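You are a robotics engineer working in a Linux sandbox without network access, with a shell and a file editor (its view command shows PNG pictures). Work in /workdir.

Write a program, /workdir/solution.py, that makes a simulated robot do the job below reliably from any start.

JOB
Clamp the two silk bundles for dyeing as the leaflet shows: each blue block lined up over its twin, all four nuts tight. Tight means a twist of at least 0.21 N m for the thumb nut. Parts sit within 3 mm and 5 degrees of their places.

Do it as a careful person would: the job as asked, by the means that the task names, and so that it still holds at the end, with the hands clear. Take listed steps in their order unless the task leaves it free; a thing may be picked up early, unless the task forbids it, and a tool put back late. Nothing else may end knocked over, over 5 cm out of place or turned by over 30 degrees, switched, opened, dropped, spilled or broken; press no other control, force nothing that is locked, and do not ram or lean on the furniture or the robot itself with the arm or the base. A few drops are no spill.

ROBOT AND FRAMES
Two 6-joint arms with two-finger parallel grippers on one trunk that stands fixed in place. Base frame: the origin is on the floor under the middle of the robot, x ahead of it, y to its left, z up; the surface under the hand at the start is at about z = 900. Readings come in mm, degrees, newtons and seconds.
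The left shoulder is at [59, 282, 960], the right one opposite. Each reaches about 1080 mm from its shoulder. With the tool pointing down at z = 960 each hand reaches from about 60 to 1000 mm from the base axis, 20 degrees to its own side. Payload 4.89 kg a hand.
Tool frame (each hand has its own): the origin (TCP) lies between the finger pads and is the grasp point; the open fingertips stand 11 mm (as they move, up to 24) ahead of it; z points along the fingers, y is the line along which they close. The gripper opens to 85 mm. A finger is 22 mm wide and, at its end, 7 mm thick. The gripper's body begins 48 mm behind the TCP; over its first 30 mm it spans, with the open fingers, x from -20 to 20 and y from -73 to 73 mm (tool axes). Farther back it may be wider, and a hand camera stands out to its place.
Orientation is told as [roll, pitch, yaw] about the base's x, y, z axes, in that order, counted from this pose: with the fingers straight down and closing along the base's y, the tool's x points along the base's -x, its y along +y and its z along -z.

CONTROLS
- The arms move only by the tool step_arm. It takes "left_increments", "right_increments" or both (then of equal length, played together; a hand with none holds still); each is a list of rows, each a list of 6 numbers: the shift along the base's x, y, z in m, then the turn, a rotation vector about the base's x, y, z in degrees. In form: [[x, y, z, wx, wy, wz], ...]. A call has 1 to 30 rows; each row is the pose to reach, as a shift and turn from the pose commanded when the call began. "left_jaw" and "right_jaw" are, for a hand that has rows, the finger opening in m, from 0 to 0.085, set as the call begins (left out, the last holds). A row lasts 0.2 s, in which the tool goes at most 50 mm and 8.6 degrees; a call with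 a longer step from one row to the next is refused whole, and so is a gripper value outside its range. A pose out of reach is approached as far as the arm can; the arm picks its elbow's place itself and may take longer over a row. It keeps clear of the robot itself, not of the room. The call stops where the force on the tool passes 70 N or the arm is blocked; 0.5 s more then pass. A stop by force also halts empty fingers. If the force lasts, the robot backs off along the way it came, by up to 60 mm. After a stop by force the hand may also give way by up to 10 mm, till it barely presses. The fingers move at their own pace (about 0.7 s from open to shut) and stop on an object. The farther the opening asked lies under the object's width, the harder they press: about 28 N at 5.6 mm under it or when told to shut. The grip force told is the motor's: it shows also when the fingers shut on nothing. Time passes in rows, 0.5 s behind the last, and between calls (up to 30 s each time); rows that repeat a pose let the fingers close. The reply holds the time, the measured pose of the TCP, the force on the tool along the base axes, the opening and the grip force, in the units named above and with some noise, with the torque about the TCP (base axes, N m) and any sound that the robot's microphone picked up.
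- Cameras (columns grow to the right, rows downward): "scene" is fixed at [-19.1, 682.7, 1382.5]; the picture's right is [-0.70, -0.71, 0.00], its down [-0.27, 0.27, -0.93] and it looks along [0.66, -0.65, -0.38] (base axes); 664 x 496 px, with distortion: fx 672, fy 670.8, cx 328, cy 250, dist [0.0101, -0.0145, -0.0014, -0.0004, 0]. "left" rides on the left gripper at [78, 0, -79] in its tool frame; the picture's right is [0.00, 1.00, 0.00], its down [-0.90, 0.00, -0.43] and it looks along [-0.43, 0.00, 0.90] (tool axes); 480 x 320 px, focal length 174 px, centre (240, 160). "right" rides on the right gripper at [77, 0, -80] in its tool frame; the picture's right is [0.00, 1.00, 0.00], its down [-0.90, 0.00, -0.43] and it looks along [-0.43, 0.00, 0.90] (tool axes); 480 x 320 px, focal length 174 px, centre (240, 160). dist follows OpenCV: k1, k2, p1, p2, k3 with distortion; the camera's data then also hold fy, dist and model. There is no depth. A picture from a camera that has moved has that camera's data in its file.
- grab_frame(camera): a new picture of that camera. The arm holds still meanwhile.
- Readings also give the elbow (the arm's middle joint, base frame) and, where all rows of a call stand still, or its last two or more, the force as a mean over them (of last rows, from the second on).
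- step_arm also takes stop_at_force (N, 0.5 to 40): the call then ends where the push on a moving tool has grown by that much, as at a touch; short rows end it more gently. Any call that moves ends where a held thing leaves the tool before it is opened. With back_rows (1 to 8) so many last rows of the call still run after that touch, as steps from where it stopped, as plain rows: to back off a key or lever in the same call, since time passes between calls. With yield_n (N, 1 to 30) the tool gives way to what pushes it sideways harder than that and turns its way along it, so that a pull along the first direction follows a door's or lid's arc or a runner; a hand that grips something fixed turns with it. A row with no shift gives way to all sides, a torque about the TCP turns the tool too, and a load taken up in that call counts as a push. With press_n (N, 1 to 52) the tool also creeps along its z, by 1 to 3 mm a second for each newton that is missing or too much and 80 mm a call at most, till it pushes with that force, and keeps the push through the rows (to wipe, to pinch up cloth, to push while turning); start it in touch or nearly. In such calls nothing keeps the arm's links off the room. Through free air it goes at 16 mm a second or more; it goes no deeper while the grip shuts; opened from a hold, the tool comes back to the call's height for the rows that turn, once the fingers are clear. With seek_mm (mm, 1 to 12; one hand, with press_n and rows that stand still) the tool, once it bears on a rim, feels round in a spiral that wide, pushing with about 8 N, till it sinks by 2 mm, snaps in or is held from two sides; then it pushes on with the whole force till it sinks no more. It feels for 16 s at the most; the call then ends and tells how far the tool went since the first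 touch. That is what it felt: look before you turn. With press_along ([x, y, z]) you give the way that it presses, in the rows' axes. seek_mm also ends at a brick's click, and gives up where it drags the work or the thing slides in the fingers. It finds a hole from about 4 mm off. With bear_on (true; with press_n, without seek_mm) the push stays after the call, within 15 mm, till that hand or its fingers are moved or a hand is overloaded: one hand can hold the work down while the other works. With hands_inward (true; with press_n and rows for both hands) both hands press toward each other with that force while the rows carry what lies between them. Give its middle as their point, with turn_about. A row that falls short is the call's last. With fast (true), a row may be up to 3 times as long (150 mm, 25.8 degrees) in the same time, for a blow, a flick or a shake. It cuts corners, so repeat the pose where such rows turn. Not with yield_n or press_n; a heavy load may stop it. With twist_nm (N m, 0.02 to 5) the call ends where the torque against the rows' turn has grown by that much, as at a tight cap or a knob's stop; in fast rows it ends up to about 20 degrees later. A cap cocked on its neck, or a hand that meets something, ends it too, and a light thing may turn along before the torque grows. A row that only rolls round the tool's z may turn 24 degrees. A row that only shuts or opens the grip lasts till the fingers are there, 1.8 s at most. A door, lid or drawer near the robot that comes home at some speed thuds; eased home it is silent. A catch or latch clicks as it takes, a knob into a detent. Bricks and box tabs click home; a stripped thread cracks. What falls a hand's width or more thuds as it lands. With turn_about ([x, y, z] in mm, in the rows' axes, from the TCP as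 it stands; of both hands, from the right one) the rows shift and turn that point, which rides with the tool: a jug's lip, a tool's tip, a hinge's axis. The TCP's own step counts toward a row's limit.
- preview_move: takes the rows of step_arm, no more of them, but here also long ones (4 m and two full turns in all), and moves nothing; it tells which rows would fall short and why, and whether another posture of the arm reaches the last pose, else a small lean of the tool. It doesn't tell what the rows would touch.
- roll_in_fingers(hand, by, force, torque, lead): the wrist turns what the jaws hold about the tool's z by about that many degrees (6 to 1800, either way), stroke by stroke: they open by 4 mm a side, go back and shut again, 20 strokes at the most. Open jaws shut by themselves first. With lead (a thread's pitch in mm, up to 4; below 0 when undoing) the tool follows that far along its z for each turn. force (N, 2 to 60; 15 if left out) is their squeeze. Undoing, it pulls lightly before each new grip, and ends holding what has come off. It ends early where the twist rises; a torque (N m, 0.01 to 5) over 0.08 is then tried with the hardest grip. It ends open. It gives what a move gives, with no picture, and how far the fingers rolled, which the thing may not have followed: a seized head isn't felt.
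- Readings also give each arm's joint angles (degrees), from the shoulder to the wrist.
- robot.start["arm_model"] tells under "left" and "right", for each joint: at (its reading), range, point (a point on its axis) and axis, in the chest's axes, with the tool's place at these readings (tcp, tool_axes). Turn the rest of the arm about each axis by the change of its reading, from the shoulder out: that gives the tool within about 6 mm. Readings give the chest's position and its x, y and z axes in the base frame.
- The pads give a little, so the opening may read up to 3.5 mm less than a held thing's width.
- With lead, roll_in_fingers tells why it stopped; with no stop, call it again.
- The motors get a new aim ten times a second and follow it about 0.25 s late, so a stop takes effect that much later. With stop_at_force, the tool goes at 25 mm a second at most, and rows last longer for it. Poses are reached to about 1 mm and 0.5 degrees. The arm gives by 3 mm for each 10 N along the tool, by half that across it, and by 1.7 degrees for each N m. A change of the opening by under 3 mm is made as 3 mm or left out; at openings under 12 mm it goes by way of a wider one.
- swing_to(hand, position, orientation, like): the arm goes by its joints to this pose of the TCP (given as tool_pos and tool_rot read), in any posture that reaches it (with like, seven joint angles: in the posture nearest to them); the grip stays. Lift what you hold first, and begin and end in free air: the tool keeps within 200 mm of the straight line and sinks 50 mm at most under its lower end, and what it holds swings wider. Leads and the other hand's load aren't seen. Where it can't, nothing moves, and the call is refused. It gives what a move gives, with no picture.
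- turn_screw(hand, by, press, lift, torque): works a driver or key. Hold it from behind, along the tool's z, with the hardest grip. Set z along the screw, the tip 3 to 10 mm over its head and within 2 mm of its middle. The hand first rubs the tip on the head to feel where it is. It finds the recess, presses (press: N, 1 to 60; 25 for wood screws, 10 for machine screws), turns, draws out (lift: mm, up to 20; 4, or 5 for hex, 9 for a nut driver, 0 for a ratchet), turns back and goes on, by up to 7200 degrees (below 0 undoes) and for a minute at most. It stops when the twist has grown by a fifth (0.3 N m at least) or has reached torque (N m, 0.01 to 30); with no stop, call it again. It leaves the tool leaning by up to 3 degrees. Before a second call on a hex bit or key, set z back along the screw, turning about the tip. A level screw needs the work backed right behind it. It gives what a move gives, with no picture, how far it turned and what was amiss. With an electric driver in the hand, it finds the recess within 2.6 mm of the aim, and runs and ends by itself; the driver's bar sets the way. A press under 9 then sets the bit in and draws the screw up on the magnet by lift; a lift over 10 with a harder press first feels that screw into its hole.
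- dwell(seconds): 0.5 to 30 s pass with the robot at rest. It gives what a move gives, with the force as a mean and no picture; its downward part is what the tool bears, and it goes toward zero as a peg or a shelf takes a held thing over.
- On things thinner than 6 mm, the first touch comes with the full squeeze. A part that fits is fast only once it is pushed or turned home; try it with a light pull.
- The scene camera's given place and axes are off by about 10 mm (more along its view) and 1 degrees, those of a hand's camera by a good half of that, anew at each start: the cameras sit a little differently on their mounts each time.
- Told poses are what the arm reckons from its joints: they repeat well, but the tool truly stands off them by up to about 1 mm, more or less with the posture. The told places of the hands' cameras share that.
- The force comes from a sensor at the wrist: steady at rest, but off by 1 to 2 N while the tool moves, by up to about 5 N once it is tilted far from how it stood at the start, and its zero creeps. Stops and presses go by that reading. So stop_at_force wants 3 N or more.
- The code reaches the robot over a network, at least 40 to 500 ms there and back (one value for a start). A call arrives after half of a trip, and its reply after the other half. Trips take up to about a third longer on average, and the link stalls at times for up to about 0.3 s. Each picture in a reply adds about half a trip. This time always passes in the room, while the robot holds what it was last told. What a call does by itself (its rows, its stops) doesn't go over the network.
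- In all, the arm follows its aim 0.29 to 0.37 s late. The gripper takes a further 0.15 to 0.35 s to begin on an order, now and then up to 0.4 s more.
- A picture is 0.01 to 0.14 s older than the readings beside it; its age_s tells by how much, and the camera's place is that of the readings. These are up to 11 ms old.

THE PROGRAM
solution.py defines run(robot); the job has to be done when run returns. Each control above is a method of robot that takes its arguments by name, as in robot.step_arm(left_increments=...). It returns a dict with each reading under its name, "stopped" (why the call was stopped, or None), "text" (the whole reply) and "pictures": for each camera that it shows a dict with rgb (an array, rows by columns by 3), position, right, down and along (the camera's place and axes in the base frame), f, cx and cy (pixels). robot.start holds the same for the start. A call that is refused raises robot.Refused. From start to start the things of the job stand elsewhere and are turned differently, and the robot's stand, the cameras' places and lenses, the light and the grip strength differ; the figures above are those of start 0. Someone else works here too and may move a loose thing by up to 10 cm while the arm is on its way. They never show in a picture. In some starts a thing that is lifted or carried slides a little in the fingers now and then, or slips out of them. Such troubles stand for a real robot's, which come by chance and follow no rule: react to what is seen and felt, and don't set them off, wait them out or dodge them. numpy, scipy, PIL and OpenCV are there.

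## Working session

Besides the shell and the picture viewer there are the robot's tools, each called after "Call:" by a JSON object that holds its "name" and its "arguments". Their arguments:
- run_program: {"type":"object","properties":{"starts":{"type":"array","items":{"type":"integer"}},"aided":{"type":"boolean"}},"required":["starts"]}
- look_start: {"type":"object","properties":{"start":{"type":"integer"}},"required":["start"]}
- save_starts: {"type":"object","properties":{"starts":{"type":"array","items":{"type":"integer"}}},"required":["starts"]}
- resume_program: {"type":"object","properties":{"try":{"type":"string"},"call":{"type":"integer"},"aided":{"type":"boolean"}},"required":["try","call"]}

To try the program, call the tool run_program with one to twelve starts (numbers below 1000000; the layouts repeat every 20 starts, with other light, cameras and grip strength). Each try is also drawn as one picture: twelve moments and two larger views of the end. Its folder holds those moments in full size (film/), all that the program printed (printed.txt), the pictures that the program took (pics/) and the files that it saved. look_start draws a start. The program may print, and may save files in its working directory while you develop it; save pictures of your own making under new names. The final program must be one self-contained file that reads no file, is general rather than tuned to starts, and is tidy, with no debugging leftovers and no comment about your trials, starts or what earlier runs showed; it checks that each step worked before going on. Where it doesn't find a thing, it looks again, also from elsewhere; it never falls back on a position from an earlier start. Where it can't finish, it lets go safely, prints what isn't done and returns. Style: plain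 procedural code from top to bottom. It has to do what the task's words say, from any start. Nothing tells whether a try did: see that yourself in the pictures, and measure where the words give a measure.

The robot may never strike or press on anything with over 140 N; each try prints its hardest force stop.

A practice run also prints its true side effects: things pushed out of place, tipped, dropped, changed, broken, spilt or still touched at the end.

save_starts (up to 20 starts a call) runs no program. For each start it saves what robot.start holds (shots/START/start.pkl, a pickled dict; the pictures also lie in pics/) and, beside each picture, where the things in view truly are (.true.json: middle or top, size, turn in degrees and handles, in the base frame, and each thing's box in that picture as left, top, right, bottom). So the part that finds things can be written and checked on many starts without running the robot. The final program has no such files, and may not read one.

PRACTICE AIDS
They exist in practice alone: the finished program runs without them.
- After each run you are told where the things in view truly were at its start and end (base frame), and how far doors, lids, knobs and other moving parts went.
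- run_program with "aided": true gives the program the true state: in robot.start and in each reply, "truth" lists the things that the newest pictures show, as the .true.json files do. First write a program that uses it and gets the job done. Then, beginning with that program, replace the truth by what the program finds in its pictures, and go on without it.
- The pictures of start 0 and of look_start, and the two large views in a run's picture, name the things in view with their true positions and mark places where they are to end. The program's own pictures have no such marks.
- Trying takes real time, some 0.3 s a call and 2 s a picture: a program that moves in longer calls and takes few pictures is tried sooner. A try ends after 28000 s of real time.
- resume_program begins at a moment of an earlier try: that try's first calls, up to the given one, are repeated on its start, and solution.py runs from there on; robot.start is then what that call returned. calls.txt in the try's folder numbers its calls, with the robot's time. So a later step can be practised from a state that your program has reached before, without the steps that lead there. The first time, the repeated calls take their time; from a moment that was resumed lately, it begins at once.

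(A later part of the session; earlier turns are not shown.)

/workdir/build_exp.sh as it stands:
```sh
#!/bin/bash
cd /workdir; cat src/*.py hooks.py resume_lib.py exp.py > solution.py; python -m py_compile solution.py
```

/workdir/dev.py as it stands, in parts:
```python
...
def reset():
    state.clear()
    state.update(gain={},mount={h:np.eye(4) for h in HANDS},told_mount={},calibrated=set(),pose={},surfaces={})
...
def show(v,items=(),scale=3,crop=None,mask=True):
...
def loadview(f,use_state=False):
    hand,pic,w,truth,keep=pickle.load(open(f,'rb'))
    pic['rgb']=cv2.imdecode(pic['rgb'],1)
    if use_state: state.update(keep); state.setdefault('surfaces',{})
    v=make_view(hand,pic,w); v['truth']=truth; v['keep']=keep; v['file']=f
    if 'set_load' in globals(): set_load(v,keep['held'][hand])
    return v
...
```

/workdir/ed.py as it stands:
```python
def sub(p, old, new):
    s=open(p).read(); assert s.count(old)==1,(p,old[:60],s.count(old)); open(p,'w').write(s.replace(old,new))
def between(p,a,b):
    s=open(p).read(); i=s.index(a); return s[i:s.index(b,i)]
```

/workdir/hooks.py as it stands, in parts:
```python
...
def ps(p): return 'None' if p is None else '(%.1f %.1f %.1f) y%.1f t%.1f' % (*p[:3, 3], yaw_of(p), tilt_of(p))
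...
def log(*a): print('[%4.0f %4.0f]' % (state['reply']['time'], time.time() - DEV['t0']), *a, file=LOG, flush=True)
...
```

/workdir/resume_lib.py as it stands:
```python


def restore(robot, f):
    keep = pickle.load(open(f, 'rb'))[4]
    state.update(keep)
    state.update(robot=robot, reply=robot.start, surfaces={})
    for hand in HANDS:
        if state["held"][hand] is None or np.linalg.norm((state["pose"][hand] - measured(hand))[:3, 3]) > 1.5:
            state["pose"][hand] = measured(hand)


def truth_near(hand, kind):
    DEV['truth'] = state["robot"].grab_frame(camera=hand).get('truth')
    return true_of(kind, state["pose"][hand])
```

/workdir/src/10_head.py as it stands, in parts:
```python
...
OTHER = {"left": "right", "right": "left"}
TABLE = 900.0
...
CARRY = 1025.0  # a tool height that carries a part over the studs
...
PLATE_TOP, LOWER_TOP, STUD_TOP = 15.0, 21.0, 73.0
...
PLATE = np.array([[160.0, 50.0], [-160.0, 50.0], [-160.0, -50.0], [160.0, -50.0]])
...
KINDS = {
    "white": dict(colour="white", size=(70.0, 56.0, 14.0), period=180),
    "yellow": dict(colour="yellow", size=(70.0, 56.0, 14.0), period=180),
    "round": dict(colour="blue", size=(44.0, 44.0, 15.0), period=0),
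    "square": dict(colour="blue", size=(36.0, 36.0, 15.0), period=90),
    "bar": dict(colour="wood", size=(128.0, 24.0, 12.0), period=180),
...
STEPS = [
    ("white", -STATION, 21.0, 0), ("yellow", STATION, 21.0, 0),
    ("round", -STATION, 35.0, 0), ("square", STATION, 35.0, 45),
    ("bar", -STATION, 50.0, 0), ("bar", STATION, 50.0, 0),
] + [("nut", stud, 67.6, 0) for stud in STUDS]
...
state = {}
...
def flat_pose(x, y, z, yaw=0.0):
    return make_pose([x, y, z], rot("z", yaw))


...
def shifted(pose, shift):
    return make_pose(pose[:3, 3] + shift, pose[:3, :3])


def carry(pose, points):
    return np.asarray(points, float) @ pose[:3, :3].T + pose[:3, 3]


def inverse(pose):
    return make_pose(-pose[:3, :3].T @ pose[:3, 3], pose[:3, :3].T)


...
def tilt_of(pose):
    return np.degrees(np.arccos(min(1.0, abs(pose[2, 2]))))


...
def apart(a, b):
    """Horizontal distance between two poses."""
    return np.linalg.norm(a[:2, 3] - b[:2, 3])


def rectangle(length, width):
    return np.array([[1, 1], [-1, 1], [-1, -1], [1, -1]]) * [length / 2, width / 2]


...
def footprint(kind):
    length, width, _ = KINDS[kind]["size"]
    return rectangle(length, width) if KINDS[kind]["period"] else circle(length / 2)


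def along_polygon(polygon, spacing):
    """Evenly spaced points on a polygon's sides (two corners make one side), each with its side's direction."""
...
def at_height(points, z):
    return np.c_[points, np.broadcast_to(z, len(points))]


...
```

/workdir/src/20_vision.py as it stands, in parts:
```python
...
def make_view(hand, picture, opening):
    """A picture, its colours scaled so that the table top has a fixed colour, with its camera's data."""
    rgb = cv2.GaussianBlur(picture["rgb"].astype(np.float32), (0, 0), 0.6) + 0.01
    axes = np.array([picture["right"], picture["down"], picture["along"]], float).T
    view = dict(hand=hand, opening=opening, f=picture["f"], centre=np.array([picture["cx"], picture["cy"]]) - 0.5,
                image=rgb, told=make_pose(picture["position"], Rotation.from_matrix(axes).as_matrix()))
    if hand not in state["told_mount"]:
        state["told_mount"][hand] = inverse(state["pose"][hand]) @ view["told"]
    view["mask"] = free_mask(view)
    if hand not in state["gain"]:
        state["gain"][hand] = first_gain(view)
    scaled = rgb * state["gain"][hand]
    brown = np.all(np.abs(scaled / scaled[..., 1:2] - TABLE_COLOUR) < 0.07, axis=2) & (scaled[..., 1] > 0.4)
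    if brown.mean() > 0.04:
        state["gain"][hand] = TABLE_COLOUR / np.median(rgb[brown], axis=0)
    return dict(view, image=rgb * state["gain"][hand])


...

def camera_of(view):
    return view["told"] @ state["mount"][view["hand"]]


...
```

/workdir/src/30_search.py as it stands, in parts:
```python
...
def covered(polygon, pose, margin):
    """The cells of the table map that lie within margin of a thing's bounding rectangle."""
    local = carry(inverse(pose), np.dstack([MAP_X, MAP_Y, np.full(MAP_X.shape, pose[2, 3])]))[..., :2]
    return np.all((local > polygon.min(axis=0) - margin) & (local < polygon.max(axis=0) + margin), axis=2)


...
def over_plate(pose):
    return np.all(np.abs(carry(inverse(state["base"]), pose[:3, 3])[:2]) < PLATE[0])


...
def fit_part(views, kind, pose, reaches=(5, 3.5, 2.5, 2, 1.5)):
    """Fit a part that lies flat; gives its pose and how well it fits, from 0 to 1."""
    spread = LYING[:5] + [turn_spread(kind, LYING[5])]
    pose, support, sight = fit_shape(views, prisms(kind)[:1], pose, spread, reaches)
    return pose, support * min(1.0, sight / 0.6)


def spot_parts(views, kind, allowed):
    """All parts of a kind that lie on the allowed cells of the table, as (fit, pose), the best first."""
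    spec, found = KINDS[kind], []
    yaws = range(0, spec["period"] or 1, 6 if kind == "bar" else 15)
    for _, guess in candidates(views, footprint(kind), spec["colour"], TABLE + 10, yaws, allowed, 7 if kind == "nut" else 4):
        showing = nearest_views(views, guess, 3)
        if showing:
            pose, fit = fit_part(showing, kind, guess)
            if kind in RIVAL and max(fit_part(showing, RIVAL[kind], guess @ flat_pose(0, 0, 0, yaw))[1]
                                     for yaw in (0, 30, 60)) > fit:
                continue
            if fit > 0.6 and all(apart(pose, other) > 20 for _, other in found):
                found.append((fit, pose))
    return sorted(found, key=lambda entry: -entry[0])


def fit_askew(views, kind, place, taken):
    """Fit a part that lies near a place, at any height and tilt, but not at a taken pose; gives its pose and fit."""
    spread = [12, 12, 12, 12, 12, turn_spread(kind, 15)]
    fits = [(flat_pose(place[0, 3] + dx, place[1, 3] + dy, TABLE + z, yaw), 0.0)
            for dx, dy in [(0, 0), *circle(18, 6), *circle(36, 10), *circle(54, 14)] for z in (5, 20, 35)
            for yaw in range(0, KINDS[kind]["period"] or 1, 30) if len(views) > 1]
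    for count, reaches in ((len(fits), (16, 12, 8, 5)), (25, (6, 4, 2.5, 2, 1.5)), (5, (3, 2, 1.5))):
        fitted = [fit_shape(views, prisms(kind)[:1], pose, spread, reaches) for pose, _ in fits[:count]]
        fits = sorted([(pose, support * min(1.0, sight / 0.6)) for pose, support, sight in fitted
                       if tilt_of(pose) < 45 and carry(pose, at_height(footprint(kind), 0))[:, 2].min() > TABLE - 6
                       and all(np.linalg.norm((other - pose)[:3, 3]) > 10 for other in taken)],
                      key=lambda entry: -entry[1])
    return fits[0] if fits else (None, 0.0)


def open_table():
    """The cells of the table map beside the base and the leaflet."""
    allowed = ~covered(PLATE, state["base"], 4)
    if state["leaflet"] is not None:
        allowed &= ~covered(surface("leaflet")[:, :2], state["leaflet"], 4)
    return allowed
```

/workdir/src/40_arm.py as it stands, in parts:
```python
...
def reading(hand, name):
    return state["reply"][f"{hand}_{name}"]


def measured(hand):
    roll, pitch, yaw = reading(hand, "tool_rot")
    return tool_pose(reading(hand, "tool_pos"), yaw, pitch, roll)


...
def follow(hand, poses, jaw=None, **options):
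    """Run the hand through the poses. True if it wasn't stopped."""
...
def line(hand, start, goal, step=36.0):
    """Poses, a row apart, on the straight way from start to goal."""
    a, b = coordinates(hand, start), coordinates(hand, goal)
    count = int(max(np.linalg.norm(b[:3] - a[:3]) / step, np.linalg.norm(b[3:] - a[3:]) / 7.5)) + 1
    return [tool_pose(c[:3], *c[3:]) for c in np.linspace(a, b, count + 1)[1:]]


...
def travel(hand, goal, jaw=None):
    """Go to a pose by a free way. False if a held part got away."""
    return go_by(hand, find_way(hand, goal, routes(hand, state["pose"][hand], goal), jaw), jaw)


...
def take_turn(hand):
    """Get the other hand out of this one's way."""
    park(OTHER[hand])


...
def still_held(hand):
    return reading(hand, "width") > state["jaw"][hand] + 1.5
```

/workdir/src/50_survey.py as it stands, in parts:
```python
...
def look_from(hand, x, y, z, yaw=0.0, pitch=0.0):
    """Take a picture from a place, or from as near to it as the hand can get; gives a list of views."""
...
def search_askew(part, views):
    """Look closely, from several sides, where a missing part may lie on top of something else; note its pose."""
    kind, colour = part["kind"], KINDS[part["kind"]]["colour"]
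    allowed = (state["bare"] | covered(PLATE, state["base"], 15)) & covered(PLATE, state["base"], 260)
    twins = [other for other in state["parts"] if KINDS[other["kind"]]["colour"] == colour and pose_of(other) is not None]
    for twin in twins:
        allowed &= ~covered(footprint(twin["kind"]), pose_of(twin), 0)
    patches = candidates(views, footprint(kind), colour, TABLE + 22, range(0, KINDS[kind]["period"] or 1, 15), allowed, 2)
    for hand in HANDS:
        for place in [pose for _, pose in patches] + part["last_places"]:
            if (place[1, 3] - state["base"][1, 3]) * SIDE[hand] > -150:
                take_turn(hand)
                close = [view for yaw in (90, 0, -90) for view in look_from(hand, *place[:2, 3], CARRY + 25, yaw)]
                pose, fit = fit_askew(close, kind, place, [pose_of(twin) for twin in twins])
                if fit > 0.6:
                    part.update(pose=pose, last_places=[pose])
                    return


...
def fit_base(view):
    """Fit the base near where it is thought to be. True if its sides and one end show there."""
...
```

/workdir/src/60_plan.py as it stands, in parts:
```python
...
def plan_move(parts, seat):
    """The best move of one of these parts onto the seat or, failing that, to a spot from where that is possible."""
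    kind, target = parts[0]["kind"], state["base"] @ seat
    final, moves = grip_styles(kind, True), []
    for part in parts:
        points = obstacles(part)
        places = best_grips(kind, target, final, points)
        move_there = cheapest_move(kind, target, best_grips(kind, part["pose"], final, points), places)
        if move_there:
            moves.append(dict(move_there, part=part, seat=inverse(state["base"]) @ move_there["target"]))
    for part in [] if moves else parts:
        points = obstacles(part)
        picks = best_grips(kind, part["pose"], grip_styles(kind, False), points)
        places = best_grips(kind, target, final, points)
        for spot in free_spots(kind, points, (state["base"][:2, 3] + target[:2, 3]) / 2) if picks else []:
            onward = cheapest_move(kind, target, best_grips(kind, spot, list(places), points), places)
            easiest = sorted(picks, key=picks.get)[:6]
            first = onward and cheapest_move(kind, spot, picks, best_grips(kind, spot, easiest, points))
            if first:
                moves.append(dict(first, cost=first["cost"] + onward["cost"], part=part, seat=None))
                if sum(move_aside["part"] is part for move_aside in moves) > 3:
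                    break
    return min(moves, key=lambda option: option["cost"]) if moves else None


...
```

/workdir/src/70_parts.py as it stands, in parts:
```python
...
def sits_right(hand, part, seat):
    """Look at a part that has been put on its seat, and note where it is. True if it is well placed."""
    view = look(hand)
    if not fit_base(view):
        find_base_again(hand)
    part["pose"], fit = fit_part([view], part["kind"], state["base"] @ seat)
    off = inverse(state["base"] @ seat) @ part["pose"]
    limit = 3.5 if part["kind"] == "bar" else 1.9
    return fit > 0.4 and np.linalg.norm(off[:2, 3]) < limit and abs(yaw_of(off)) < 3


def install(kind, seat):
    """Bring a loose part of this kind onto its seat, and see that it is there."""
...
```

```bash
cd /workdir && python3 - <<'EOF'
from ed import *
p='src/20_vision.py'
sub(p,'''    rgb = cv2.GaussianBlur(picture["rgb"].astype(np.float32), (0, 0), 0.6) + 0.01
''','''    rgb = cv2.blur(picture["rgb"].astype(np.float32), (3, 3)) + 0.01
''')
sub(p,'''    return dict(view, image=rgb * state["gain"][hand])
''','''    return dict(view, image=cv2.GaussianBlur(restored(picture["rgb"], state["gain"][hand]), (0, 0), 0.6))
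''')
sub(p,'''def camera_of(view):''','''def restored(rgb, gain):
    """Scaled colours, with the red and green of overexposed yellow and wood estimated from their blue."""
    r, g, b = cv2.split(rgb.astype(np.float32) * gain)
    burnt = (rgb > 247) & (b < 0.96 * np.minimum(g, 255 * gain[2]))[..., None]
    g = np.where(burnt[..., 1] & (b < 1.4), np.maximum(g, np.where(b < 1.02, b / 0.5, b / 0.77)), g)
    r = np.where(burnt[..., 0] & (b < 0.86 * g), np.maximum(r, np.where(b < 0.63 * g, 1.08, 1.13) * g), r)
    return np.float32(np.dstack([r, g, b]))


def camera_of(view):''')
p='src/50_survey.py'
sub(p,'''    allowed = (state["bare"] | covered(PLATE, state["base"], 15)) & covered(PLATE, state["base"], 260)
''','''    allowed = open_table() & covered(rectangle(840, 460), state["base"], 0) | covered(PLATE, state["base"], 4)
''')
p='src/70_parts.py'
sub(p,between(p,'''    part["pose"], fit = fit_part([view], part["kind"], state["base"] @ seat)''','''    off = inverse(state["base"] @ seat)'''),'''    part["pose"], fit = fit_part([view], part["kind"], state["base"] @ seat)
    if fit < 0.4:  # the other hand's camera may show it better
        take_turn(OTHER[hand])
        for view in look_from(OTHER[hand], *carry(state["base"], seat[:3, 3])[:2], CARRY):
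            fit_base(view)
            part["pose"], fit = fit_part([view], part["kind"], state["base"] @ seat)
''')
sub(p,'return fit > 0.4 and np.linalg.norm','return fit >= 0.4 and np.linalg.norm')
EOF
cat > t26.py <<'EOF'
from dev import *
import sys
for d in sys.argv[1:]:
    reset(); fs=sorted(glob.glob(d+'/v*.pkl')); loadview(fs[19],True)
    vs=[]
    for n in (0,6,7,8,9,10,16,17,18,19):
        keep=pickle.load(open(fs[n],'rb'))[4]; state['gain']=dict(keep['gain']); vs.append(loadview(fs[n]))
    for name,sel in (('both',vs),('left',vs[:5]),('right',vs[5:])):
        print(d[-3:],name,' '.join('%s(%.1f %.1f %.2f)'%(k[:2],*p[:2,3],f) for k in ('white','yellow','bar') for f,p in spot_parts(sel,k,open_table())))
    if '511' in d: cv2.imwrite('v/a.png',np.hstack([show(vs[0],scale=2,mask=False),show(vs[1],scale=2,mask=False)]))
EOF
python3 t26.py runs/028_start5{11,19,13,07}
```

```text
511 both wh(695.6 -220.4 0.90) ye(679.4 262.4 0.77) ba(825.8 -101.4 0.96) ba(825.6 52.6 0.93)
511 left wh(695.4 -220.4 0.98) ye(679.1 263.3 0.78) ba(825.3 52.8 0.87) ba(825.5 -101.4 0.78)
511 right wh(695.6 -220.4 0.90) ye(680.5 262.7 0.84) ba(825.8 -101.3 0.99) ba(825.7 52.5 0.98)
519 both wh(616.7 -212.8 0.86) ye(619.0 338.8 0.90) ba(783.7 -107.1 0.99) ba(773.1 118.3 0.96) ba(555.6 -501.2 0.67)
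519 left wh(616.3 -213.7 0.79) wh(864.5 -482.1 0.73) ye(619.0 338.8 0.89) ba(773.1 118.1 0.98) ba(783.3 -108.4 0.97)
519 right wh(616.7 -212.8 0.86) ba(783.7 -107.1 0.99) ba(772.9 119.0 0.99) ba(555.6 -501.2 0.67)
513 both wh(655.5 -200.1 0.80) wh(511.9 -597.4 0.61) ye(654.7 349.2 1.00) ba(798.1 -60.7 1.00) ba(771.5 360.3 0.98)
513 left wh(655.9 -200.9 0.83) ye(654.7 349.2 1.00) ba(798.6 -61.0 0.98) ba(771.4 360.3 0.98)
513 right wh(655.4 -200.1 0.89) wh(511.9 -597.4 0.61) ba(798.0 -60.6 0.99) ba(771.7 360.7 0.97)
507 both wh(552.6 -323.6 0.84) ye(534.5 158.5 0.93) ba(705.8 -109.8 0.99) ba(681.5 -354.3 0.98)
507 left wh(553.1 -324.2 0.81) ye(534.5 158.5 0.94) ba(706.1 -110.2 0.99) ba(682.6 -355.1 0.97)
507 right wh(552.6 -323.6 0.84) ye(534.5 159.9 0.98) ba(705.8 -109.5 1.00) ba(681.5 -354.3 0.98)
```

View /workdir/v/a.png

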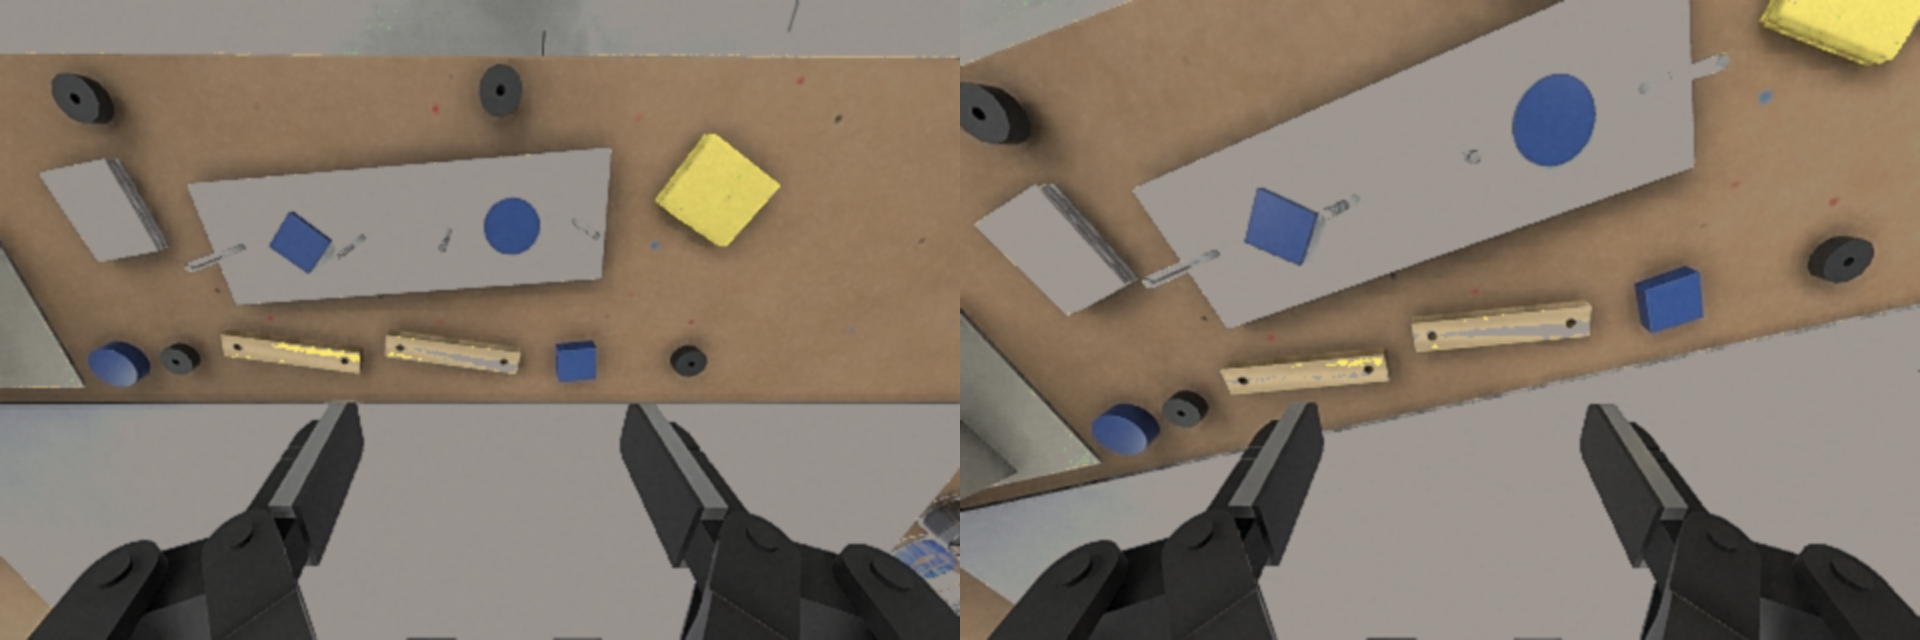

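```bash
cd /workdir && cat > t27.py <<'EOF'
from dev import *
import sys
from multiprocessing import Pool
def job(d):
    try:
        reset(); fs=sorted(glob.glob(d+'/v*.pkl')); loadview(fs[20],True)
        known=[(p['kind'],p['pose']) for p in state['parts'] if p.get('pose') is not None]
        vs=[]
        for n in (7,8,9,17,18,19):
            keep=pickle.load(open(fs[n],'rb'))[4]; state['gain']=dict(keep['gain']); vs.append(loadview(fs[n]))
        real,false=[],[]
        for k in KINDS:
            for f,p in spot_parts(vs,k,open_table()):
                (real if any(k==q and apart(p,pp)<8 for q,pp in known) else false).append((k,round(float(f),2),*np.round(p[:2,3]-state['base'][:2,3]).astype(int).tolist()))
        return d[-3:],len(known),len(real),sorted(real,key=lambda e:e[1])[:2],false
    except Exception as e: return d,repr(e)
with Pool(4) as P:
    for r in P.map(job,sorted(glob.glob('runs/02[0-48]_start*'))): print(*r)
EOF
python3 t27.py 2>&1 | cut -c1-200
```

```text
runs/020_start131 IndexError('list index out of range')
138 0 0 [] [('nut', 0.67, 19, -210)]
runs/022_start138 IndexError('list index out of range')
200 10 10 [('yellow', 0.9, -55, 217), ('white', 0.93, -22, -217)] []
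204 10 10 [('nut', 0.81, -70, -303), ('yellow', 0.9, -33, 226)] []
205 10 10 [('yellow', 0.87, -29, 264), ('square', 0.95, 124, 290)] []
209 10 10 [('yellow', 0.77, 59, 248), ('bar', 0.91, 157, 126)] []
212 10 10 [('white', 0.9, -28, -224), ('round', 0.91, 141, -250)] []
214 10 10 [('yellow', 0.96, 3, 281), ('square', 0.96, 114, 167)] []
210 10 10 [('nut', 0.83, 134, -189), ('yellow', 0.88, 19, 322)] []
211 10 10 [('yellow', 0.83, -31, 245), ('bar', 0.96, 115, 35)] []
215 10 10 [('square', 0.87, -55, 223), ('nut', 0.89, -93, 31)] []
216 10 10 [('round', 0.79, -92, -101), ('nut', 0.8, -95, -1)] []
218 10 10 [('nut', 0.81, -103, 69), ('yellow', 0.95, 47, 224)] []
224 10 10 [('nut', 0.74, -70, -303), ('nut', 0.75, -90, 98)] []
507 10 10 [('nut', 0.91, -87, -176), ('white', 0.92, -51, -253)] []
511 8 8 [('bar', 0.87, 115, -120), ('square', 0.96, 124, 154)] [('yellow', 0.83, -32, 245), ('bar', 0.97, 115, 34)]
513 10 10 [('square', 0.96, 128, 116), ('bar', 0.97, 116, 341)] [('white', 0.61, -143, -617)]
519 10 10 [('yellow', 0.9, -36, 319), ('white', 0.91, -38, -233)] [('bar', 0.67, -99, -522)]
```

```bash
cd /workdir && python3 - <<'EOF'
from ed import *
sub('src/30_search.py','''            if fit > 0.6 and all(apart(pose, other) > 20 for _, other in found):
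''','''            least = 0.6 if apart(pose, state["base"]) < 450 else 0.75
            if fit > least and all(apart(pose, other) > 20 for _, other in found):
''')
EOF
cat > drop_lib.py <<'EOF'
_go_by3 = go_by
def go_by(hand, stops, jaw=None):
    part = state['held'][hand]
    if part and DROPS.get(part['kind']):
        leg, share, aside = DROPS[part['kind']][0]
        entry = len(stops) == 2 and over_plate(stops[-1]) and apart(stops[0], stops[-1]) > 30
        if (leg == 'entry' and entry) or (leg == 'lane' and len(stops) > 4):
            DROPS[part['kind']].pop(0)
            poses = [p for a, b in zip(stops, stops[1:]) if not np.allclose(a, b, atol=0.01) for p in line(hand, a, b, 8 if entry else 30)]
            n = max(1, int(round(share * len(poses))))
            follow(hand, [shifted(p, [0, aside * (i + 1) / n, 0]) for i, p in enumerate(poses[:n])])
            j = state['jaw'][hand]
            follow(hand, [state['pose'][hand]] * 5, j + 18)
            follow(hand, [state['pose'][hand]] * 5, j)
            log('DROP', part['kind'], leg, share, ps(measured(hand)), reading(hand, 'width'))
            if not still_held(hand): return False
            return travel(hand, stops[-1])
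    return _go_by3(hand, stops, jaw)
def run(robot):
    restore(robot, RESTORE)
    for kind, x, z, turn in STEPS[FIRST:LAST]:
        try: install(kind, flat_pose(x, 0, z, turn))
        except RuntimeError as e:
            print('FAILED', e); return
    print('all in')
EOF
cat > exp.py <<'EOF'
RESTORE='/workdir/runs/028_start513/v020.pkl'; FIRST=0; LAST=4
DROPS = {'white': [('entry', 0.35, 0), ('entry', 0.7, 0), ('entry', 1.0, 0)], 'yellow': [('entry', 0.5, 0)], 'round': [('entry', 0.6, 0)], 'square': [('entry', 0.3, 0), ('entry', 1.0, 0)]}
EOF
sed -i 's/resume_lib.py exp.py/resume_lib.py drop_lib.py exp.py/' build_exp.sh; ./build_exp.sh; grep -n grab_frame runs/028_start513/calls.txt | sed -n 21p; grep "look 20 " runs/028_start513/log.txt; grep -n grab_frame runs/028_start507/calls.txt | sed -n 21p;
```

```text
48:48 102.1 s grab_frame
[ 102   90] look 20 left (649.9 -194.1 1024.9) y-48.2 t0.0 w 70.4
46:46 82.5 s grab_frame
```

Call:
{"name": "resume_program", "arguments": {"try": "runs/028_start513", "call": 48}}

```text
start 513: the program ran to its end; ended at 1068 s after 534 calls; force stops 0; side effects: none; picture: runs/029_start513/film.png
truly, at the start (base frame, mm): dye clamp base middle [655.0, 20.0, 936.0], turned -90.0 degrees; white silk bundle middle [655.0, -200.0, 907.0], turned 132.0 degrees; round resist block middle [779.0, -192.0, 907.0], turned -115.0 degrees; clamp bar middle [771.0, 360.0, 906.0], turned -80.0 degrees; yellow silk bundle middle [655.0, 351.0, 907.0], turned 167.0 degrees; square resist block middle [782.0, 136.0, 907.0], turned -17.0 degrees; clamp bar middle [798.0, -60.0, 906.0], turned -89.0 degrees; thumb nut middle [798.0, 233.0, 908.0], turned 148.0 degrees; thumb nut middle [708.0, 220.0, 908.0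], turned 57.0 degrees; thumb nut middle [741.0, -104.0, 908.0], turned 162.0 degrees; thumb nut middle [773.0, 54.0, 908.0], turned 49.0 degrees
truly, at the end (base frame, mm): dye clamp base middle [655.0, 20.0, 936.0], turned -90.0 degrees; white silk bundle middle [656.0, 106.0, 928.0], turned 90.0 degrees; round resist block middle [656.0, 105.0, 942.0], turned 156.0 degrees; clamp bar middle [771.0, 360.0, 906.0], turned -80.0 degrees; yellow silk bundle middle [656.0, -65.0, 928.0], turned 90.0 degrees; square resist block middle [656.0, -64.0, 942.0], turned -180.0 degrees; clamp bar middle [803.0, -60.0, 906.0], turned -88.0 degrees; thumb nut middle [798.0, 233.0, 908.0], turned 148.0 degrees; thumb nut middle [708.0, 220.0, 908.0], turned 57.0 degrees; thumb nut middle [749.0, -104.0, 908.0], turned 150.0 degrees; thumb nut middle [773.0, 54.0, 908.0], turned 49.0 degrees; dyeing leaflet middle [692.0, -494.0, 1033.0], turned -84.0 degrees
all in
```

```bash
cd /workdir; grep -E "DROP|fit_askew|plan_move|\] pick|\] place|sits_right|plan_clearing|slide" runs/029_start513/log.txt | cut -c1-185
```

```text
[ 102   63] plan_move [white@(655.5 -200.1 900.0) y131.8 t0.0] (-85.0 0.0 21.0) y-0.0 t0.0 -> plan(white ('left', False, 0, 0) cost 3 tgt (655.2 104.8 921.0) y90.0 t0.0 ) 
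[ 113   73] pick plan(white ('left', False, 0, 0) cost 3 tgt (655.2 104.8 921.0) y90.0 t0.0 ) -> True 
[ 127   85] DROP white entry 0.35 (707.9 104.4 964.6) y-89.8 t0.2 50.0
[ 127   85] place plan(white ('left', False, 0, 0) cost 3 tgt (655.2 104.8 921.0) y90.0 t0.0 ) -> False 
[ 175  129] plan_move [white@(714.9 104.1 900.0) y94.0 t0.0] (-85.0 0.0 21.0) y-0.0 t0.0 -> plan(white ('left', True, 0, 12) cost 24 tgt (636.0 256.0 900.0) y135.0 t0.0 relay) 
[ 184  134] pick plan(white ('left', True, 0, 12) cost 24 tgt (636.0 256.0 900.0) y135.0 t0.0 relay) -> False 
[ 227  175] plan_move [white@(715.0 103.8 900.0) y95.1 t0.0] (-85.0 0.0 21.0) y-0.0 t0.0 -> plan(white ('left', True, 0, 12) cost 27 tgt (636.0 256.0 900.0) y135.0 t0.0 relay) 
[ 245  187] pick plan(white ('left', True, 0, 12) cost 27 tgt (636.0 256.0 900.0) y135.0 t0.0 relay) -> True 
[ 265  205] place plan(white ('left', True, 0, 12) cost 27 tgt (636.0 256.0 900.0) y135.0 t0.0 relay) -> True 
[ 265  205] plan_move [white@(636.0 256.0 900.0) y135.0 t0.0] (-85.0 0.0 21.0) y-0.0 t0.0 -> plan(white ('left', False, 0, 0) cost -0 tgt (655.7 104.1 921.0) y90.1 t0.0 ) 
[ 278  216] pick plan(white ('left', False, 0, 0) cost -0 tgt (655.7 104.1 921.0) y90.1 t0.0 ) -> True 
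[ 291  228] DROP white entry 0.7 (632.5 103.4 963.9) y-90.3 t0.0 50.0
[ 291  228] place plan(white ('left', False, 0, 0) cost -0 tgt (655.7 104.1 921.0) y90.1 t0.0 ) -> False 
[ 386  314] fit_askew [v52 v53 v54] white (668.0 -110.0 900.0) y-0.0 t0.0 [] -> [(640.2 -112.6 899.8) y0.3 t2.7 0.56] 
[ 409  335] fit_askew [v55 v56 v57] white (630.0 140.0 900.0) y90.0 t0.0 [] -> [(629.6 104.6 918.5) y88.3 t6.8 0.91] 
[ 409  336] plan_move [white@(629.6 104.6 918.5) y88.3 t6.8] (-85.0 0.0 21.0) y-0.0 t0.0 -> plan(white ('left', False, 0, 0) cost 8 tgt (654.8 105.2 921.0) y90.0 t0.0 ) 
[ 427  349] pick plan(white ('left', False, 0, 0) cost 8 tgt (654.8 105.2 921.0) y90.0 t0.0 ) -> True 
[ 446  366] place plan(white ('left', False, 0, 0) cost 8 tgt (654.8 105.2 921.0) y90.0 t0.0 ) -> True 
[ 446  367] sits_right left white@(655.0 104.7 921.0) y90.1 t0.0 (-85.0 0.0 21.0) y-180.0 t0.0 -> True (0.4 0.2 0.0) y0.1 t0.0 
[ 446  367] plan_move [yellow@(654.9 349.4 900.0) y167.6 t0.0] (85.0 0.0 21.0) y-0.0 t0.0 -> plan(yellow ('left', False, 0, 0) cost 1 tgt (655.3 -65.6 921.0) y-90.0 t0.0 ) 
[ 459  377] pick plan(yellow ('left', False, 0, 0) cost 1 tgt (655.3 -65.6 921.0) y-90.0 t0.0 ) -> True 
[ 475  393] DROP yellow entry 0.5 (693.6 -63.4 965.7) y89.8 t0.2 50.0
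[ 475  393] place plan(yellow ('left', False, 0, 0) cost 1 tgt (655.3 -65.6 921.0) y-90.0 t0.0 ) -> False 
[ 501  418] plan_move [yellow@(708.3 -63.4 900.0) y88.2 t0.0] (85.0 0.0 21.0) y-0.0 t0.0 -> plan(yellow ('right', True, 0, 12) cost 41 tgt (610.0 -214.0 900.0) y135.0 t0.0 relay) 
[ 517  431] pick plan(yellow ('right', True, 0, 12) cost 41 tgt (610.0 -214.0 900.0) y135.0 t0.0 relay) -> True 
[ 538  453] place plan(yellow ('right', True, 0, 12) cost 41 tgt (610.0 -214.0 900.0) y135.0 t0.0 relay) -> True 
[ 538  453] plan_move [yellow@(610.0 -214.0 900.0) y135.0 t0.0] (85.0 0.0 21.0) y-0.0 t0.0 -> plan(yellow ('right', False, 0, 0) cost 1 tgt (655.3 -65.2 921.0) y-90.0 t0.0 ) 
[ 552  465] pick plan(yellow ('right', False, 0, 0) cost 1 tgt (655.3 -65.2 921.0) y-90.0 t0.0 ) -> True 
[ 574  487] place plan(yellow ('right', False, 0, 0) cost 1 tgt (655.3 -65.2 921.0) y-90.0 t0.0 ) -> True 
[ 574  487] sits_right right yellow@(654.8 -64.9 921.0) y-89.7 t0.0 (85.0 0.0 21.0) y-0.0 t0.0 -> True (-0.7 -0.3 0.0) y0.3 t0.0 
[ 574  488] plan_move [round@(779.6 -191.8 900.0) y-0.0 t0.0] (-85.0 0.0 35.0) y-0.0 t0.0 -> plan(round ('right', False, -24, 0) cost 22 tgt (655.3 104.5 935.0) y-75.1 t0.0 ) 
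[ 589  501] pick plan(round ('right', False, -24, 0) cost 22 tgt (655.3 104.5 935.0) y-75.1 t0.0 ) -> True 
[ 604  517] DROP round entry 0.6 (624.1 109.4 982.2) y-75.2 t24.1 35.2
[ 604  517] place plan(round ('right', False, -24, 0) cost 22 tgt (655.3 104.5 935.0) y-75.1 t0.0 ) -> False 
[ 698  596] fit_askew [v105 v106 v107] round (598.0 116.0 900.0) y-0.0 t0.0 [(782.7 135.6 900.0) y27.8 t0.0] -> [(600.2 116.0 912.2) y-8.2 t32.0 0.98] 
[ 698  598] plan_move [round@(600.2 116.0 912.2) y-8.2 t32.0] (-85.0 0.0 35.0) y-0.0 t0.0 -> plan(round ('left', False, 0, 0) cost 9 tgt (655.4 104.4 935.0) y-30.2 t0.0 ) 
[ 714  611] pick plan(round ('left', False, 0, 0) cost 9 tgt (655.4 104.4 935.0) y-30.2 t0.0 ) -> True 
[ 761  661] place plan(round ('left', False, 0, 0) cost 9 tgt (646.0 236.0 900.0) y-30.0 t0.0 relay) -> True 
[ 761  663] plan_move [round@(646.0 236.0 900.0) y-30.0 t0.0] (-85.0 0.0 35.0) y-0.0 t0.0 -> plan(round ('left', False, 0, 0) cost -2 tgt (655.1 104.2 935.0) y-44.9 t0.0 ) 
[ 776  675] pick plan(round ('left', False, 0, 0) cost -2 tgt (655.1 104.2 935.0) y-44.9 t0.0 ) -> True 
[ 797  695] place plan(round ('left', False, 0, 0) cost -2 tgt (655.1 104.2 935.0) y-44.9 t0.0 ) -> True 
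[ 797  695] sits_right left round@(655.9 103.9 935.0) y-44.9 t0.0 (-85.0 0.0 35.0) y45.0 t0.0 -> True (0.8 0.3 0.0) y-0.0 t0.0 
[ 797  696] plan_move [square@(782.7 135.6 900.0) y27.8 t0.0] (85.0 0.0 35.0) y45.0 t0.0 -> plan(square ('left', False, 0, 0) cost 3 tgt (655.4 -65.7 935.0) y45.1 t0.0 ) 
[ 810  708] pick plan(square ('left', False, 0, 0) cost 3 tgt (655.4 -65.7 935.0) y45.1 t0.0 ) -> True 
[ 822  719] DROP square entry 0.3 (705.8 -65.1 980.7) y44.9 t0.2 26.8
[ 822  719] place plan(square ('left', False, 0, 0) cost 3 tgt (655.4 -65.7 935.0) y45.1 t0.0 ) -> False 
[ 848  741] plan_move [square@(762.8 -67.4 900.0) y42.7 t0.0] (85.0 0.0 35.0) y45.0 t0.0 -> plan(square ('left', False, 40, 0) cost 60 tgt (754.0 112.0 900.0) y90.0 t0.0 relay) 
[ 870  758] pick plan(square ('left', False, 40, 0) cost 60 tgt (754.0 112.0 900.0) y90.0 t0.0 relay) -> True 
[ 902  791] place plan(square ('left', False, 40, 0) cost 60 tgt (754.0 112.0 900.0) y90.0 t0.0 relay) -> True 
[ 902  792] plan_move [square@(754.0 112.0 900.0) y90.0 t0.0] (85.0 0.0 35.0) y45.0 t0.0 -> plan(square ('right', False, 0, 0) cost 3 tgt (655.0 -65.7 935.0) y45.1 t0.0 ) 
[ 923  807] pick plan(square ('right', False, 0, 0) cost 3 tgt (655.0 -65.7 935.0) y45.1 t0.0 ) -> True 
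[ 937  819] DROP square entry 1.0 (656.0 -64.5 980.5) y44.9 t0.3 26.8
[ 937  819] place plan(square ('right', False, 0, 0) cost 3 tgt (655.0 -65.7 935.0) y45.1 t0.0 ) -> False 
[1027  897] fit_askew [v160 v161 v162] square (670.0 -78.0 900.0) y60.0 t0.0 [(656.0 104.3 935.0) y-45.0 t0.0] -> [(664.8 -75.5 935.7) y42.7 t0.4 0.76] 
[1027  897] plan_move [square@(664.8 -75.5 935.7) y42.7 t0.4] (85.0 0.0 35.0) y45.0 t0.0 -> plan(square ('right', False, 0, 0) cost 0 tgt (655.1 -65.4 935.0) y45.0 t0.0 ) 
[1049  914] pick plan(square ('right', False, 0, 0) cost 0 tgt (655.1 -65.4 935.0) y45.0 t0.0 ) -> True 
[1067  931] place plan(square ('right', False, 0, 0) cost 0 tgt (655.1 -65.4 935.0) y45.0 t0.0 ) -> True 
[1067  932] sits_right right square@(656.1 -64.4 935.0) y45.3 t0.0 (85.0 0.0 35.0) y135.0 t0.0 -> True (1.6 -0.1 0.0) y0.4 t0.0 
```

```bash
cd /workdir && python3 - <<'EOF'
from ed import *
p='src/30_search.py'
sub(p,'''def spot_parts(''','''def can_lie(kind, pose):
    """True unless a part at this pose would stand on edge or reach into the table or the plate."""
    rim = carry(inverse(state["base"]) @ pose, at_height(along_polygon(footprint(kind), 4)[0], 0))
    ground = PLATE_TOP * np.all(np.abs(rim[:, :2]) < PLATE[0] - 3, axis=1)
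    return tilt_of(pose) < 45 and np.all(rim[:, 2] > ground - 7)


def spot_parts(''')
sub(p,'if fit > least and all(','if fit > least and can_lie(kind, pose) and all(')
sub(p,'''                       if tilt_of(pose) < 45 and carry(pose, at_height(footprint(kind), 0))[:, 2].min() > TABLE - 6
                       and all(''','''                       if can_lie(kind, pose) and all(''')
p='src/60_plan.py'
sub(p,'''        if move_there:
''','''        if move_there and tilt_of(part["pose"]) < 8:
''')
EOF
tail -n 1 runs/029_start513/calls.txt; ls runs/029_start513/v*.pkl | tail -n 1; tail -n 4 runs/029_start513/log.txt | cut -c1-150
```

```text
582 1067.5 s grab_frame
runs/029_start513/v168.pkl
[1067  932] look 168 right (654.9 -65.6 1025.5) y45.1 t0.3 w 50.0
[1067  932] fit_base v168 -> True (654.9 19.6 900.0) y-90.0 t0.0 
[1067  932] sits_right right square@(656.1 -64.4 935.0) y45.3 t0.0 (85.0 0.0 35.0) y135.0 t0.0 -> True (1.6 -0.1 0.0) y0.4 t0.0 
[1067  932] install square (85.0 0.0 35.0) y45.0 t0.0 -> None 
```

```bash
cd /workdir && cat > exp.py <<'EOF'
RESTORE='/workdir/runs/029_start513/v168.pkl'; FIRST=4; LAST=10
DROPS = {'bar': [('lane', 0.5, 0), ('entry', 0.3, 0), ('entry', 1.0, 0)], 'nut': [('lane', 0.5, 0), ('lane', 1.0, 0), ('entry', 0.5, 0), ('entry', 1.0, 0)]}
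_restore = restore
def restore(robot, f):
    _restore(robot, f)
    p = [p for p in state['parts'] if p['kind'] == 'square'][0]
    p.pop('pose'); p['on_base'] = flat_pose(85, 0, 35, 45)
EOF
./build_exp.sh
```

```text
(no output)
```

Call:
{"name": "resume_program", "arguments": {"try": "runs/029_start513", "call": 582}}

```text
start 513: the program ran to its end; ended at 2042 s after 523 calls; force stops 0; side effects: none; picture: runs/030_start513/film.png
truly, at the start (base frame, mm): dye clamp base middle [655.0, 20.0, 936.0], turned -90.0 degrees; white silk bundle middle [655.0, -200.0, 907.0], turned 132.0 degrees; round resist block middle [779.0, -192.0, 907.0], turned -115.0 degrees; clamp bar middle [771.0, 360.0, 906.0], turned -80.0 degrees; yellow silk bundle middle [655.0, 351.0, 907.0], turned 167.0 degrees; square resist block middle [782.0, 136.0, 907.0], turned -17.0 degrees; clamp bar middle [798.0, -60.0, 906.0], turned -89.0 degrees; thumb nut middle [798.0, 233.0, 908.0], turned 148.0 degrees; thumb nut middle [708.0, 220.0, 908.0], turned 57.0 degrees; thumb nut middle [741.0, -104.0, 908.0], turned 162.0 degrees; thumb nut middle [773.0, 54.0, 908.0], turned 49.0 degrees
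truly, at the end (base frame, mm): dye clamp base middle [655.0, 20.0, 936.0], turned -90.0 degrees; white silk bundle middle [656.0, 106.0, 928.0], turned 90.0 degrees; round resist block middle [656.0, 105.0, 942.0], turned 156.0 degrees; clamp bar middle [700.0, 106.0, 921.0], turned -86.0 degrees; yellow silk bundle middle [656.0, -65.0, 928.0], turned 90.0 degrees; square resist block middle [656.0, -64.0, 942.0], turned -180.0 degrees; clamp bar middle [655.0, 105.0, 956.0], turned 90.0 degrees; thumb nut middle [798.0, 233.0, 908.0], turned 148.0 degrees; thumb nut middle [787.0, -62.0, 908.0], turned -63.0 degrees; thumb nut middle [749.0, -104.0, 908.0], turned 150.0 degrees; thumb nut middle [794.0, -6.0, 908.0], turned 8.0 degrees; foam board middle [1145.0, 78.0, 903.0], turned -90.0 degrees
FAILED the bar doesn't come to sit on its place
```

```bash
cd /workdir; grep -E "DROP|fit_askew|plan_move|\] pick|\] place|sits_right|plan_clearing|slide" runs/030_start513/log.txt | cut -c1-185 | head -60
```

```text
[1068  516] plan_move [bar@(803.2 -60.2 900.0) y91.9 t0.0 bar@(771.4 360.0 900.0) y100.4 t0.0] (-85.0 0.0 50.0) y-0.0 t0.0 -> plan(bar ('left', False, 0, 0) cost 0 tgt (654.7 104.7 950.
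[1085  530] pick plan(bar ('left', False, 0, 0) cost 0 tgt (654.7 104.7 950.0) y89.9 t0.0 ) -> True 
[1094  537] DROP bar lane 0.5 (748.7 189.5 961.8) y-86.4 t0.2 14.8
[1094  537] place plan(bar ('left', False, 0, 0) cost 0 tgt (654.7 104.7 950.0) y89.9 t0.0 ) -> False 
[1119  555] plan_move [bar@(803.3 -60.3 900.0) y91.9 t0.0 bar@(749.0 189.6 900.0) y94.0 t0.0] (-85.0 0.0 50.0) y-0.0 t0.0 -> plan(bar ('left', False, 0, 0) cost 5 tgt (654.7 104.7 950.0
[1138  567] pick plan(bar ('left', False, 0, 0) cost 5 tgt (654.7 104.7 950.0) y89.9 t0.0 ) -> True 
[1150  575] DROP bar entry 0.3 (700.5 104.3 1008.4) y-89.8 t0.2 14.8
[1150  575] place plan(bar ('left', False, 0, 0) cost 5 tgt (654.7 104.7 950.0) y89.9 t0.0 ) -> False 
[1235  643] fit_askew [v29 v30 v31] bar (704.0 106.0 900.0) y90.0 t0.0 [(803.2 -60.3 900.0) y91.9 t0.0] -> [(700.3 104.9 915.0) y94.4 t0.3 0.86] 
[1235  643] plan_move [bar@(803.2 -60.3 900.0) y91.9 t0.0 bar@(700.3 104.9 915.0) y94.4 t0.3] (-85.0 0.0 50.0) y-0.0 t0.0 -> plan(bar ('right', False, 0, 0) cost 7 tgt (655.6 104.7 950.
[1264  660] pick plan(bar ('right', False, 0, 0) cost 7 tgt (655.6 104.7 950.0) y-90.0 t0.0 ) -> True 
[1284  676] DROP bar entry 1.0 (655.9 104.0 1008.4) y-89.9 t0.2 14.8
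[1284  676] place plan(bar ('right', False, 0, 0) cost 7 tgt (655.6 104.7 950.0) y-90.0 t0.0 ) -> False 
[1376  748] fit_askew [v52 v53 v54] bar (656.0 110.0 900.0) y90.0 t0.0 [] -> [(655.2 105.2 949.7) y90.0 t1.3 0.98] 
[1402  772] fit_askew [v55 v56 v57] bar (708.0 104.0 900.0) y90.0 t0.0 [(655.2 105.2 949.7) y90.0 t1.3] -> [(699.9 105.1 915.8) y94.4 t2.1 0.75] 
[1402  772] plan_move [bar@(655.2 105.2 949.7) y90.0 t1.3 bar@(699.9 105.1 915.8) y94.4 t2.1] (-85.0 0.0 50.0) y-0.0 t0.0 -> plan(bar ('left', False, 0, 0) cost 2 tgt (655.8 104.8 950.0
[1422  785] pick plan(bar ('left', False, 0, 0) cost 2 tgt (655.8 104.8 950.0) y89.9 t0.0 ) -> True 
[1444  804] place plan(bar ('left', False, 0, 0) cost 2 tgt (655.8 104.8 950.0) y89.9 t0.0 ) -> True 
[1444  804] sits_right left bar@(655.2 104.6 950.0) y90.2 t0.0 (-85.0 0.0 50.0) y-180.0 t0.0 -> True (0.2 0.1 0.0) y0.2 t0.0 
[1444  805] plan_move [bar@(699.9 105.1 915.8) y94.4 t2.1] (85.0 0.0 50.0) y-0.0 t0.0 -> None 
[1444  805] plan_slide bar@(699.9 105.1 915.8) y94.4 t2.1 -> None 
[1444  805] slide_clear bar@(699.9 105.1 915.8) y94.4 t2.1 -> False 
[1444  807] plan_clearing bar@(699.9 105.1 915.8) y94.4 t2.1 -> plan(nut ('left', False, 0, 0) cost 0 tgt (750.0 -32.0 900.0) y-15.0 t0.0 relay) 
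[1460  818] pick plan(nut ('left', False, 0, 0) cost 0 tgt (750.0 -32.0 900.0) y-15.0 t0.0 relay) -> True 
[1469  825] DROP nut lane 0.5 (760.5 -11.2 961.1) y-25.3 t0.2 21.2
[1469  825] place plan(nut ('left', False, 0, 0) cost 0 tgt (750.0 -32.0 900.0) y-15.0 t0.0 relay) -> False 
[1554  894] fit_askew [v83 v84 v85] bar (708.0 104.0 900.0) y90.0 t0.0 [(655.2 104.6 950.0) y90.2 t0.0] -> [(699.6 105.0 915.8) y94.4 t4.7 0.74] 
[1554  895] plan_move [bar@(699.6 105.0 915.8) y94.4 t4.7] (85.0 0.0 50.0) y-0.0 t0.0 -> None 
[1554  895] plan_slide bar@(699.6 105.0 915.8) y94.4 t4.7 -> None 
[1554  895] slide_clear bar@(699.6 105.0 915.8) y94.4 t4.7 -> False 
[1554  897] plan_clearing bar@(699.6 105.0 915.8) y94.4 t4.7 -> plan(nut ('left', False, 0, 0) cost 1 tgt (784.0 -62.0 900.0) y-120.0 t0.0 relay) 
[1581  915] pick plan(nut ('left', False, 0, 0) cost 1 tgt (784.0 -62.0 900.0) y-120.0 t0.0 relay) -> True 
[1593  926] DROP nut lane 1.0 (784.3 -62.5 960.7) y-90.0 t0.2 21.6
[1593  926] place plan(nut ('left', False, 0, 0) cost 1 tgt (784.0 -62.0 900.0) y-120.0 t0.0 relay) -> False 
[1680 1011] fit_askew [v105 v106 v107] bar (708.0 104.0 900.0) y90.0 t0.0 [(655.2 104.6 950.0) y90.2 t0.0] -> [(700.4 104.8 915.4) y94.5 t0.6 0.73] 
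[1680 1011] plan_move [bar@(700.4 104.8 915.4) y94.5 t0.6] (85.0 0.0 50.0) y-0.0 t0.0 -> None 
[1680 1012] plan_slide bar@(700.4 104.8 915.4) y94.5 t0.6 -> None 
[1680 1012] slide_clear bar@(700.4 104.8 915.4) y94.5 t0.6 -> False 
[1680 1015] plan_clearing bar@(700.4 104.8 915.4) y94.5 t0.6 -> plan(nut ('left', False, 0, 0) cost 1 tgt (794.0 -6.0 900.0) y-30.0 t0.0 relay) 
[1708 1038] pick plan(nut ('left', False, 0, 0) cost 1 tgt (794.0 -6.0 900.0) y-30.0 t0.0 relay) -> True 
[1728 1062] place plan(nut ('left', False, 0, 0) cost 1 tgt (794.0 -6.0 900.0) y-30.0 t0.0 relay) -> True 
[1728 1062] plan_move [bar@(700.4 104.8 915.4) y94.5 t0.6] (85.0 0.0 50.0) y-0.0 t0.0 -> None 
[1728 1062] plan_slide bar@(700.4 104.8 915.4) y94.5 t0.6 -> None 
[1728 1062] slide_clear bar@(700.4 104.8 915.4) y94.5 t0.6 -> False 
[1728 1066] plan_clearing bar@(700.4 104.8 915.4) y94.5 t0.6 -> plan(nut ('right', False, 0, 0) cost 0 tgt (794.0 -6.0 900.0) y-30.0 t0.0 relay) 
[1752 1089] pick plan(nut ('right', False, 0, 0) cost 0 tgt (794.0 -6.0 900.0) y-30.0 t0.0 relay) -> True 
[1771 1114] place plan(nut ('right', False, 0, 0) cost 0 tgt (794.0 -6.0 900.0) y-30.0 t0.0 relay) -> True 
[1771 1115] plan_move [bar@(700.4 104.8 915.4) y94.5 t0.6] (85.0 0.0 50.0) y-0.0 t0.0 -> None 
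[1771 1115] plan_slide bar@(700.4 104.8 915.4) y94.5 t0.6 -> None 
[1771 1115] slide_clear bar@(700.4 104.8 915.4) y94.5 t0.6 -> False 
[1771 1118] plan_clearing bar@(700.4 104.8 915.4) y94.5 t0.6 -> plan(nut ('right', False, 0, 0) cost 0 tgt (794.0 -6.0 900.0) y-30.0 t0.0 relay) 
[1786 1134] pick plan(nut ('right', False, 0, 0) cost 0 tgt (794.0 -6.0 900.0) y-30.0 t0.0 relay) -> True 
[1805 1157] place plan(nut ('right', False, 0, 0) cost 0 tgt (794.0 -6.0 900.0) y-30.0 t0.0 relay) -> True 
[1805 1157] plan_move [bar@(700.4 104.8 915.4) y94.5 t0.6] (85.0 0.0 50.0) y-0.0 t0.0 -> None 
[1805 1158] plan_slide bar@(700.4 104.8 915.4) y94.5 t0.6 -> None 
[1805 1158] slide_clear bar@(700.4 104.8 915.4) y94.5 t0.6 -> False 
[1805 1161] plan_clearing bar@(700.4 104.8 915.4) y94.5 t0.6 -> plan(nut ('right', False, 0, 0) cost 0 tgt (794.0 -6.0 900.0) y-30.0 t0.0 relay) 
[1820 1174] pick plan(nut ('right', False, 0, 0) cost 0 tgt (794.0 -6.0 900.0) y-30.0 t0.0 relay) -> True 
[1839 1195] place plan(nut ('right', False, 0, 0) cost 0 tgt (794.0 -6.0 900.0) y-30.0 t0.0 relay) -> True 
[1839 1195] plan_move [bar@(700.4 104.8 915.4) y94.5 t0.6] (85.0 0.0 50.0) y-0.0 t0.0 -> None 
```

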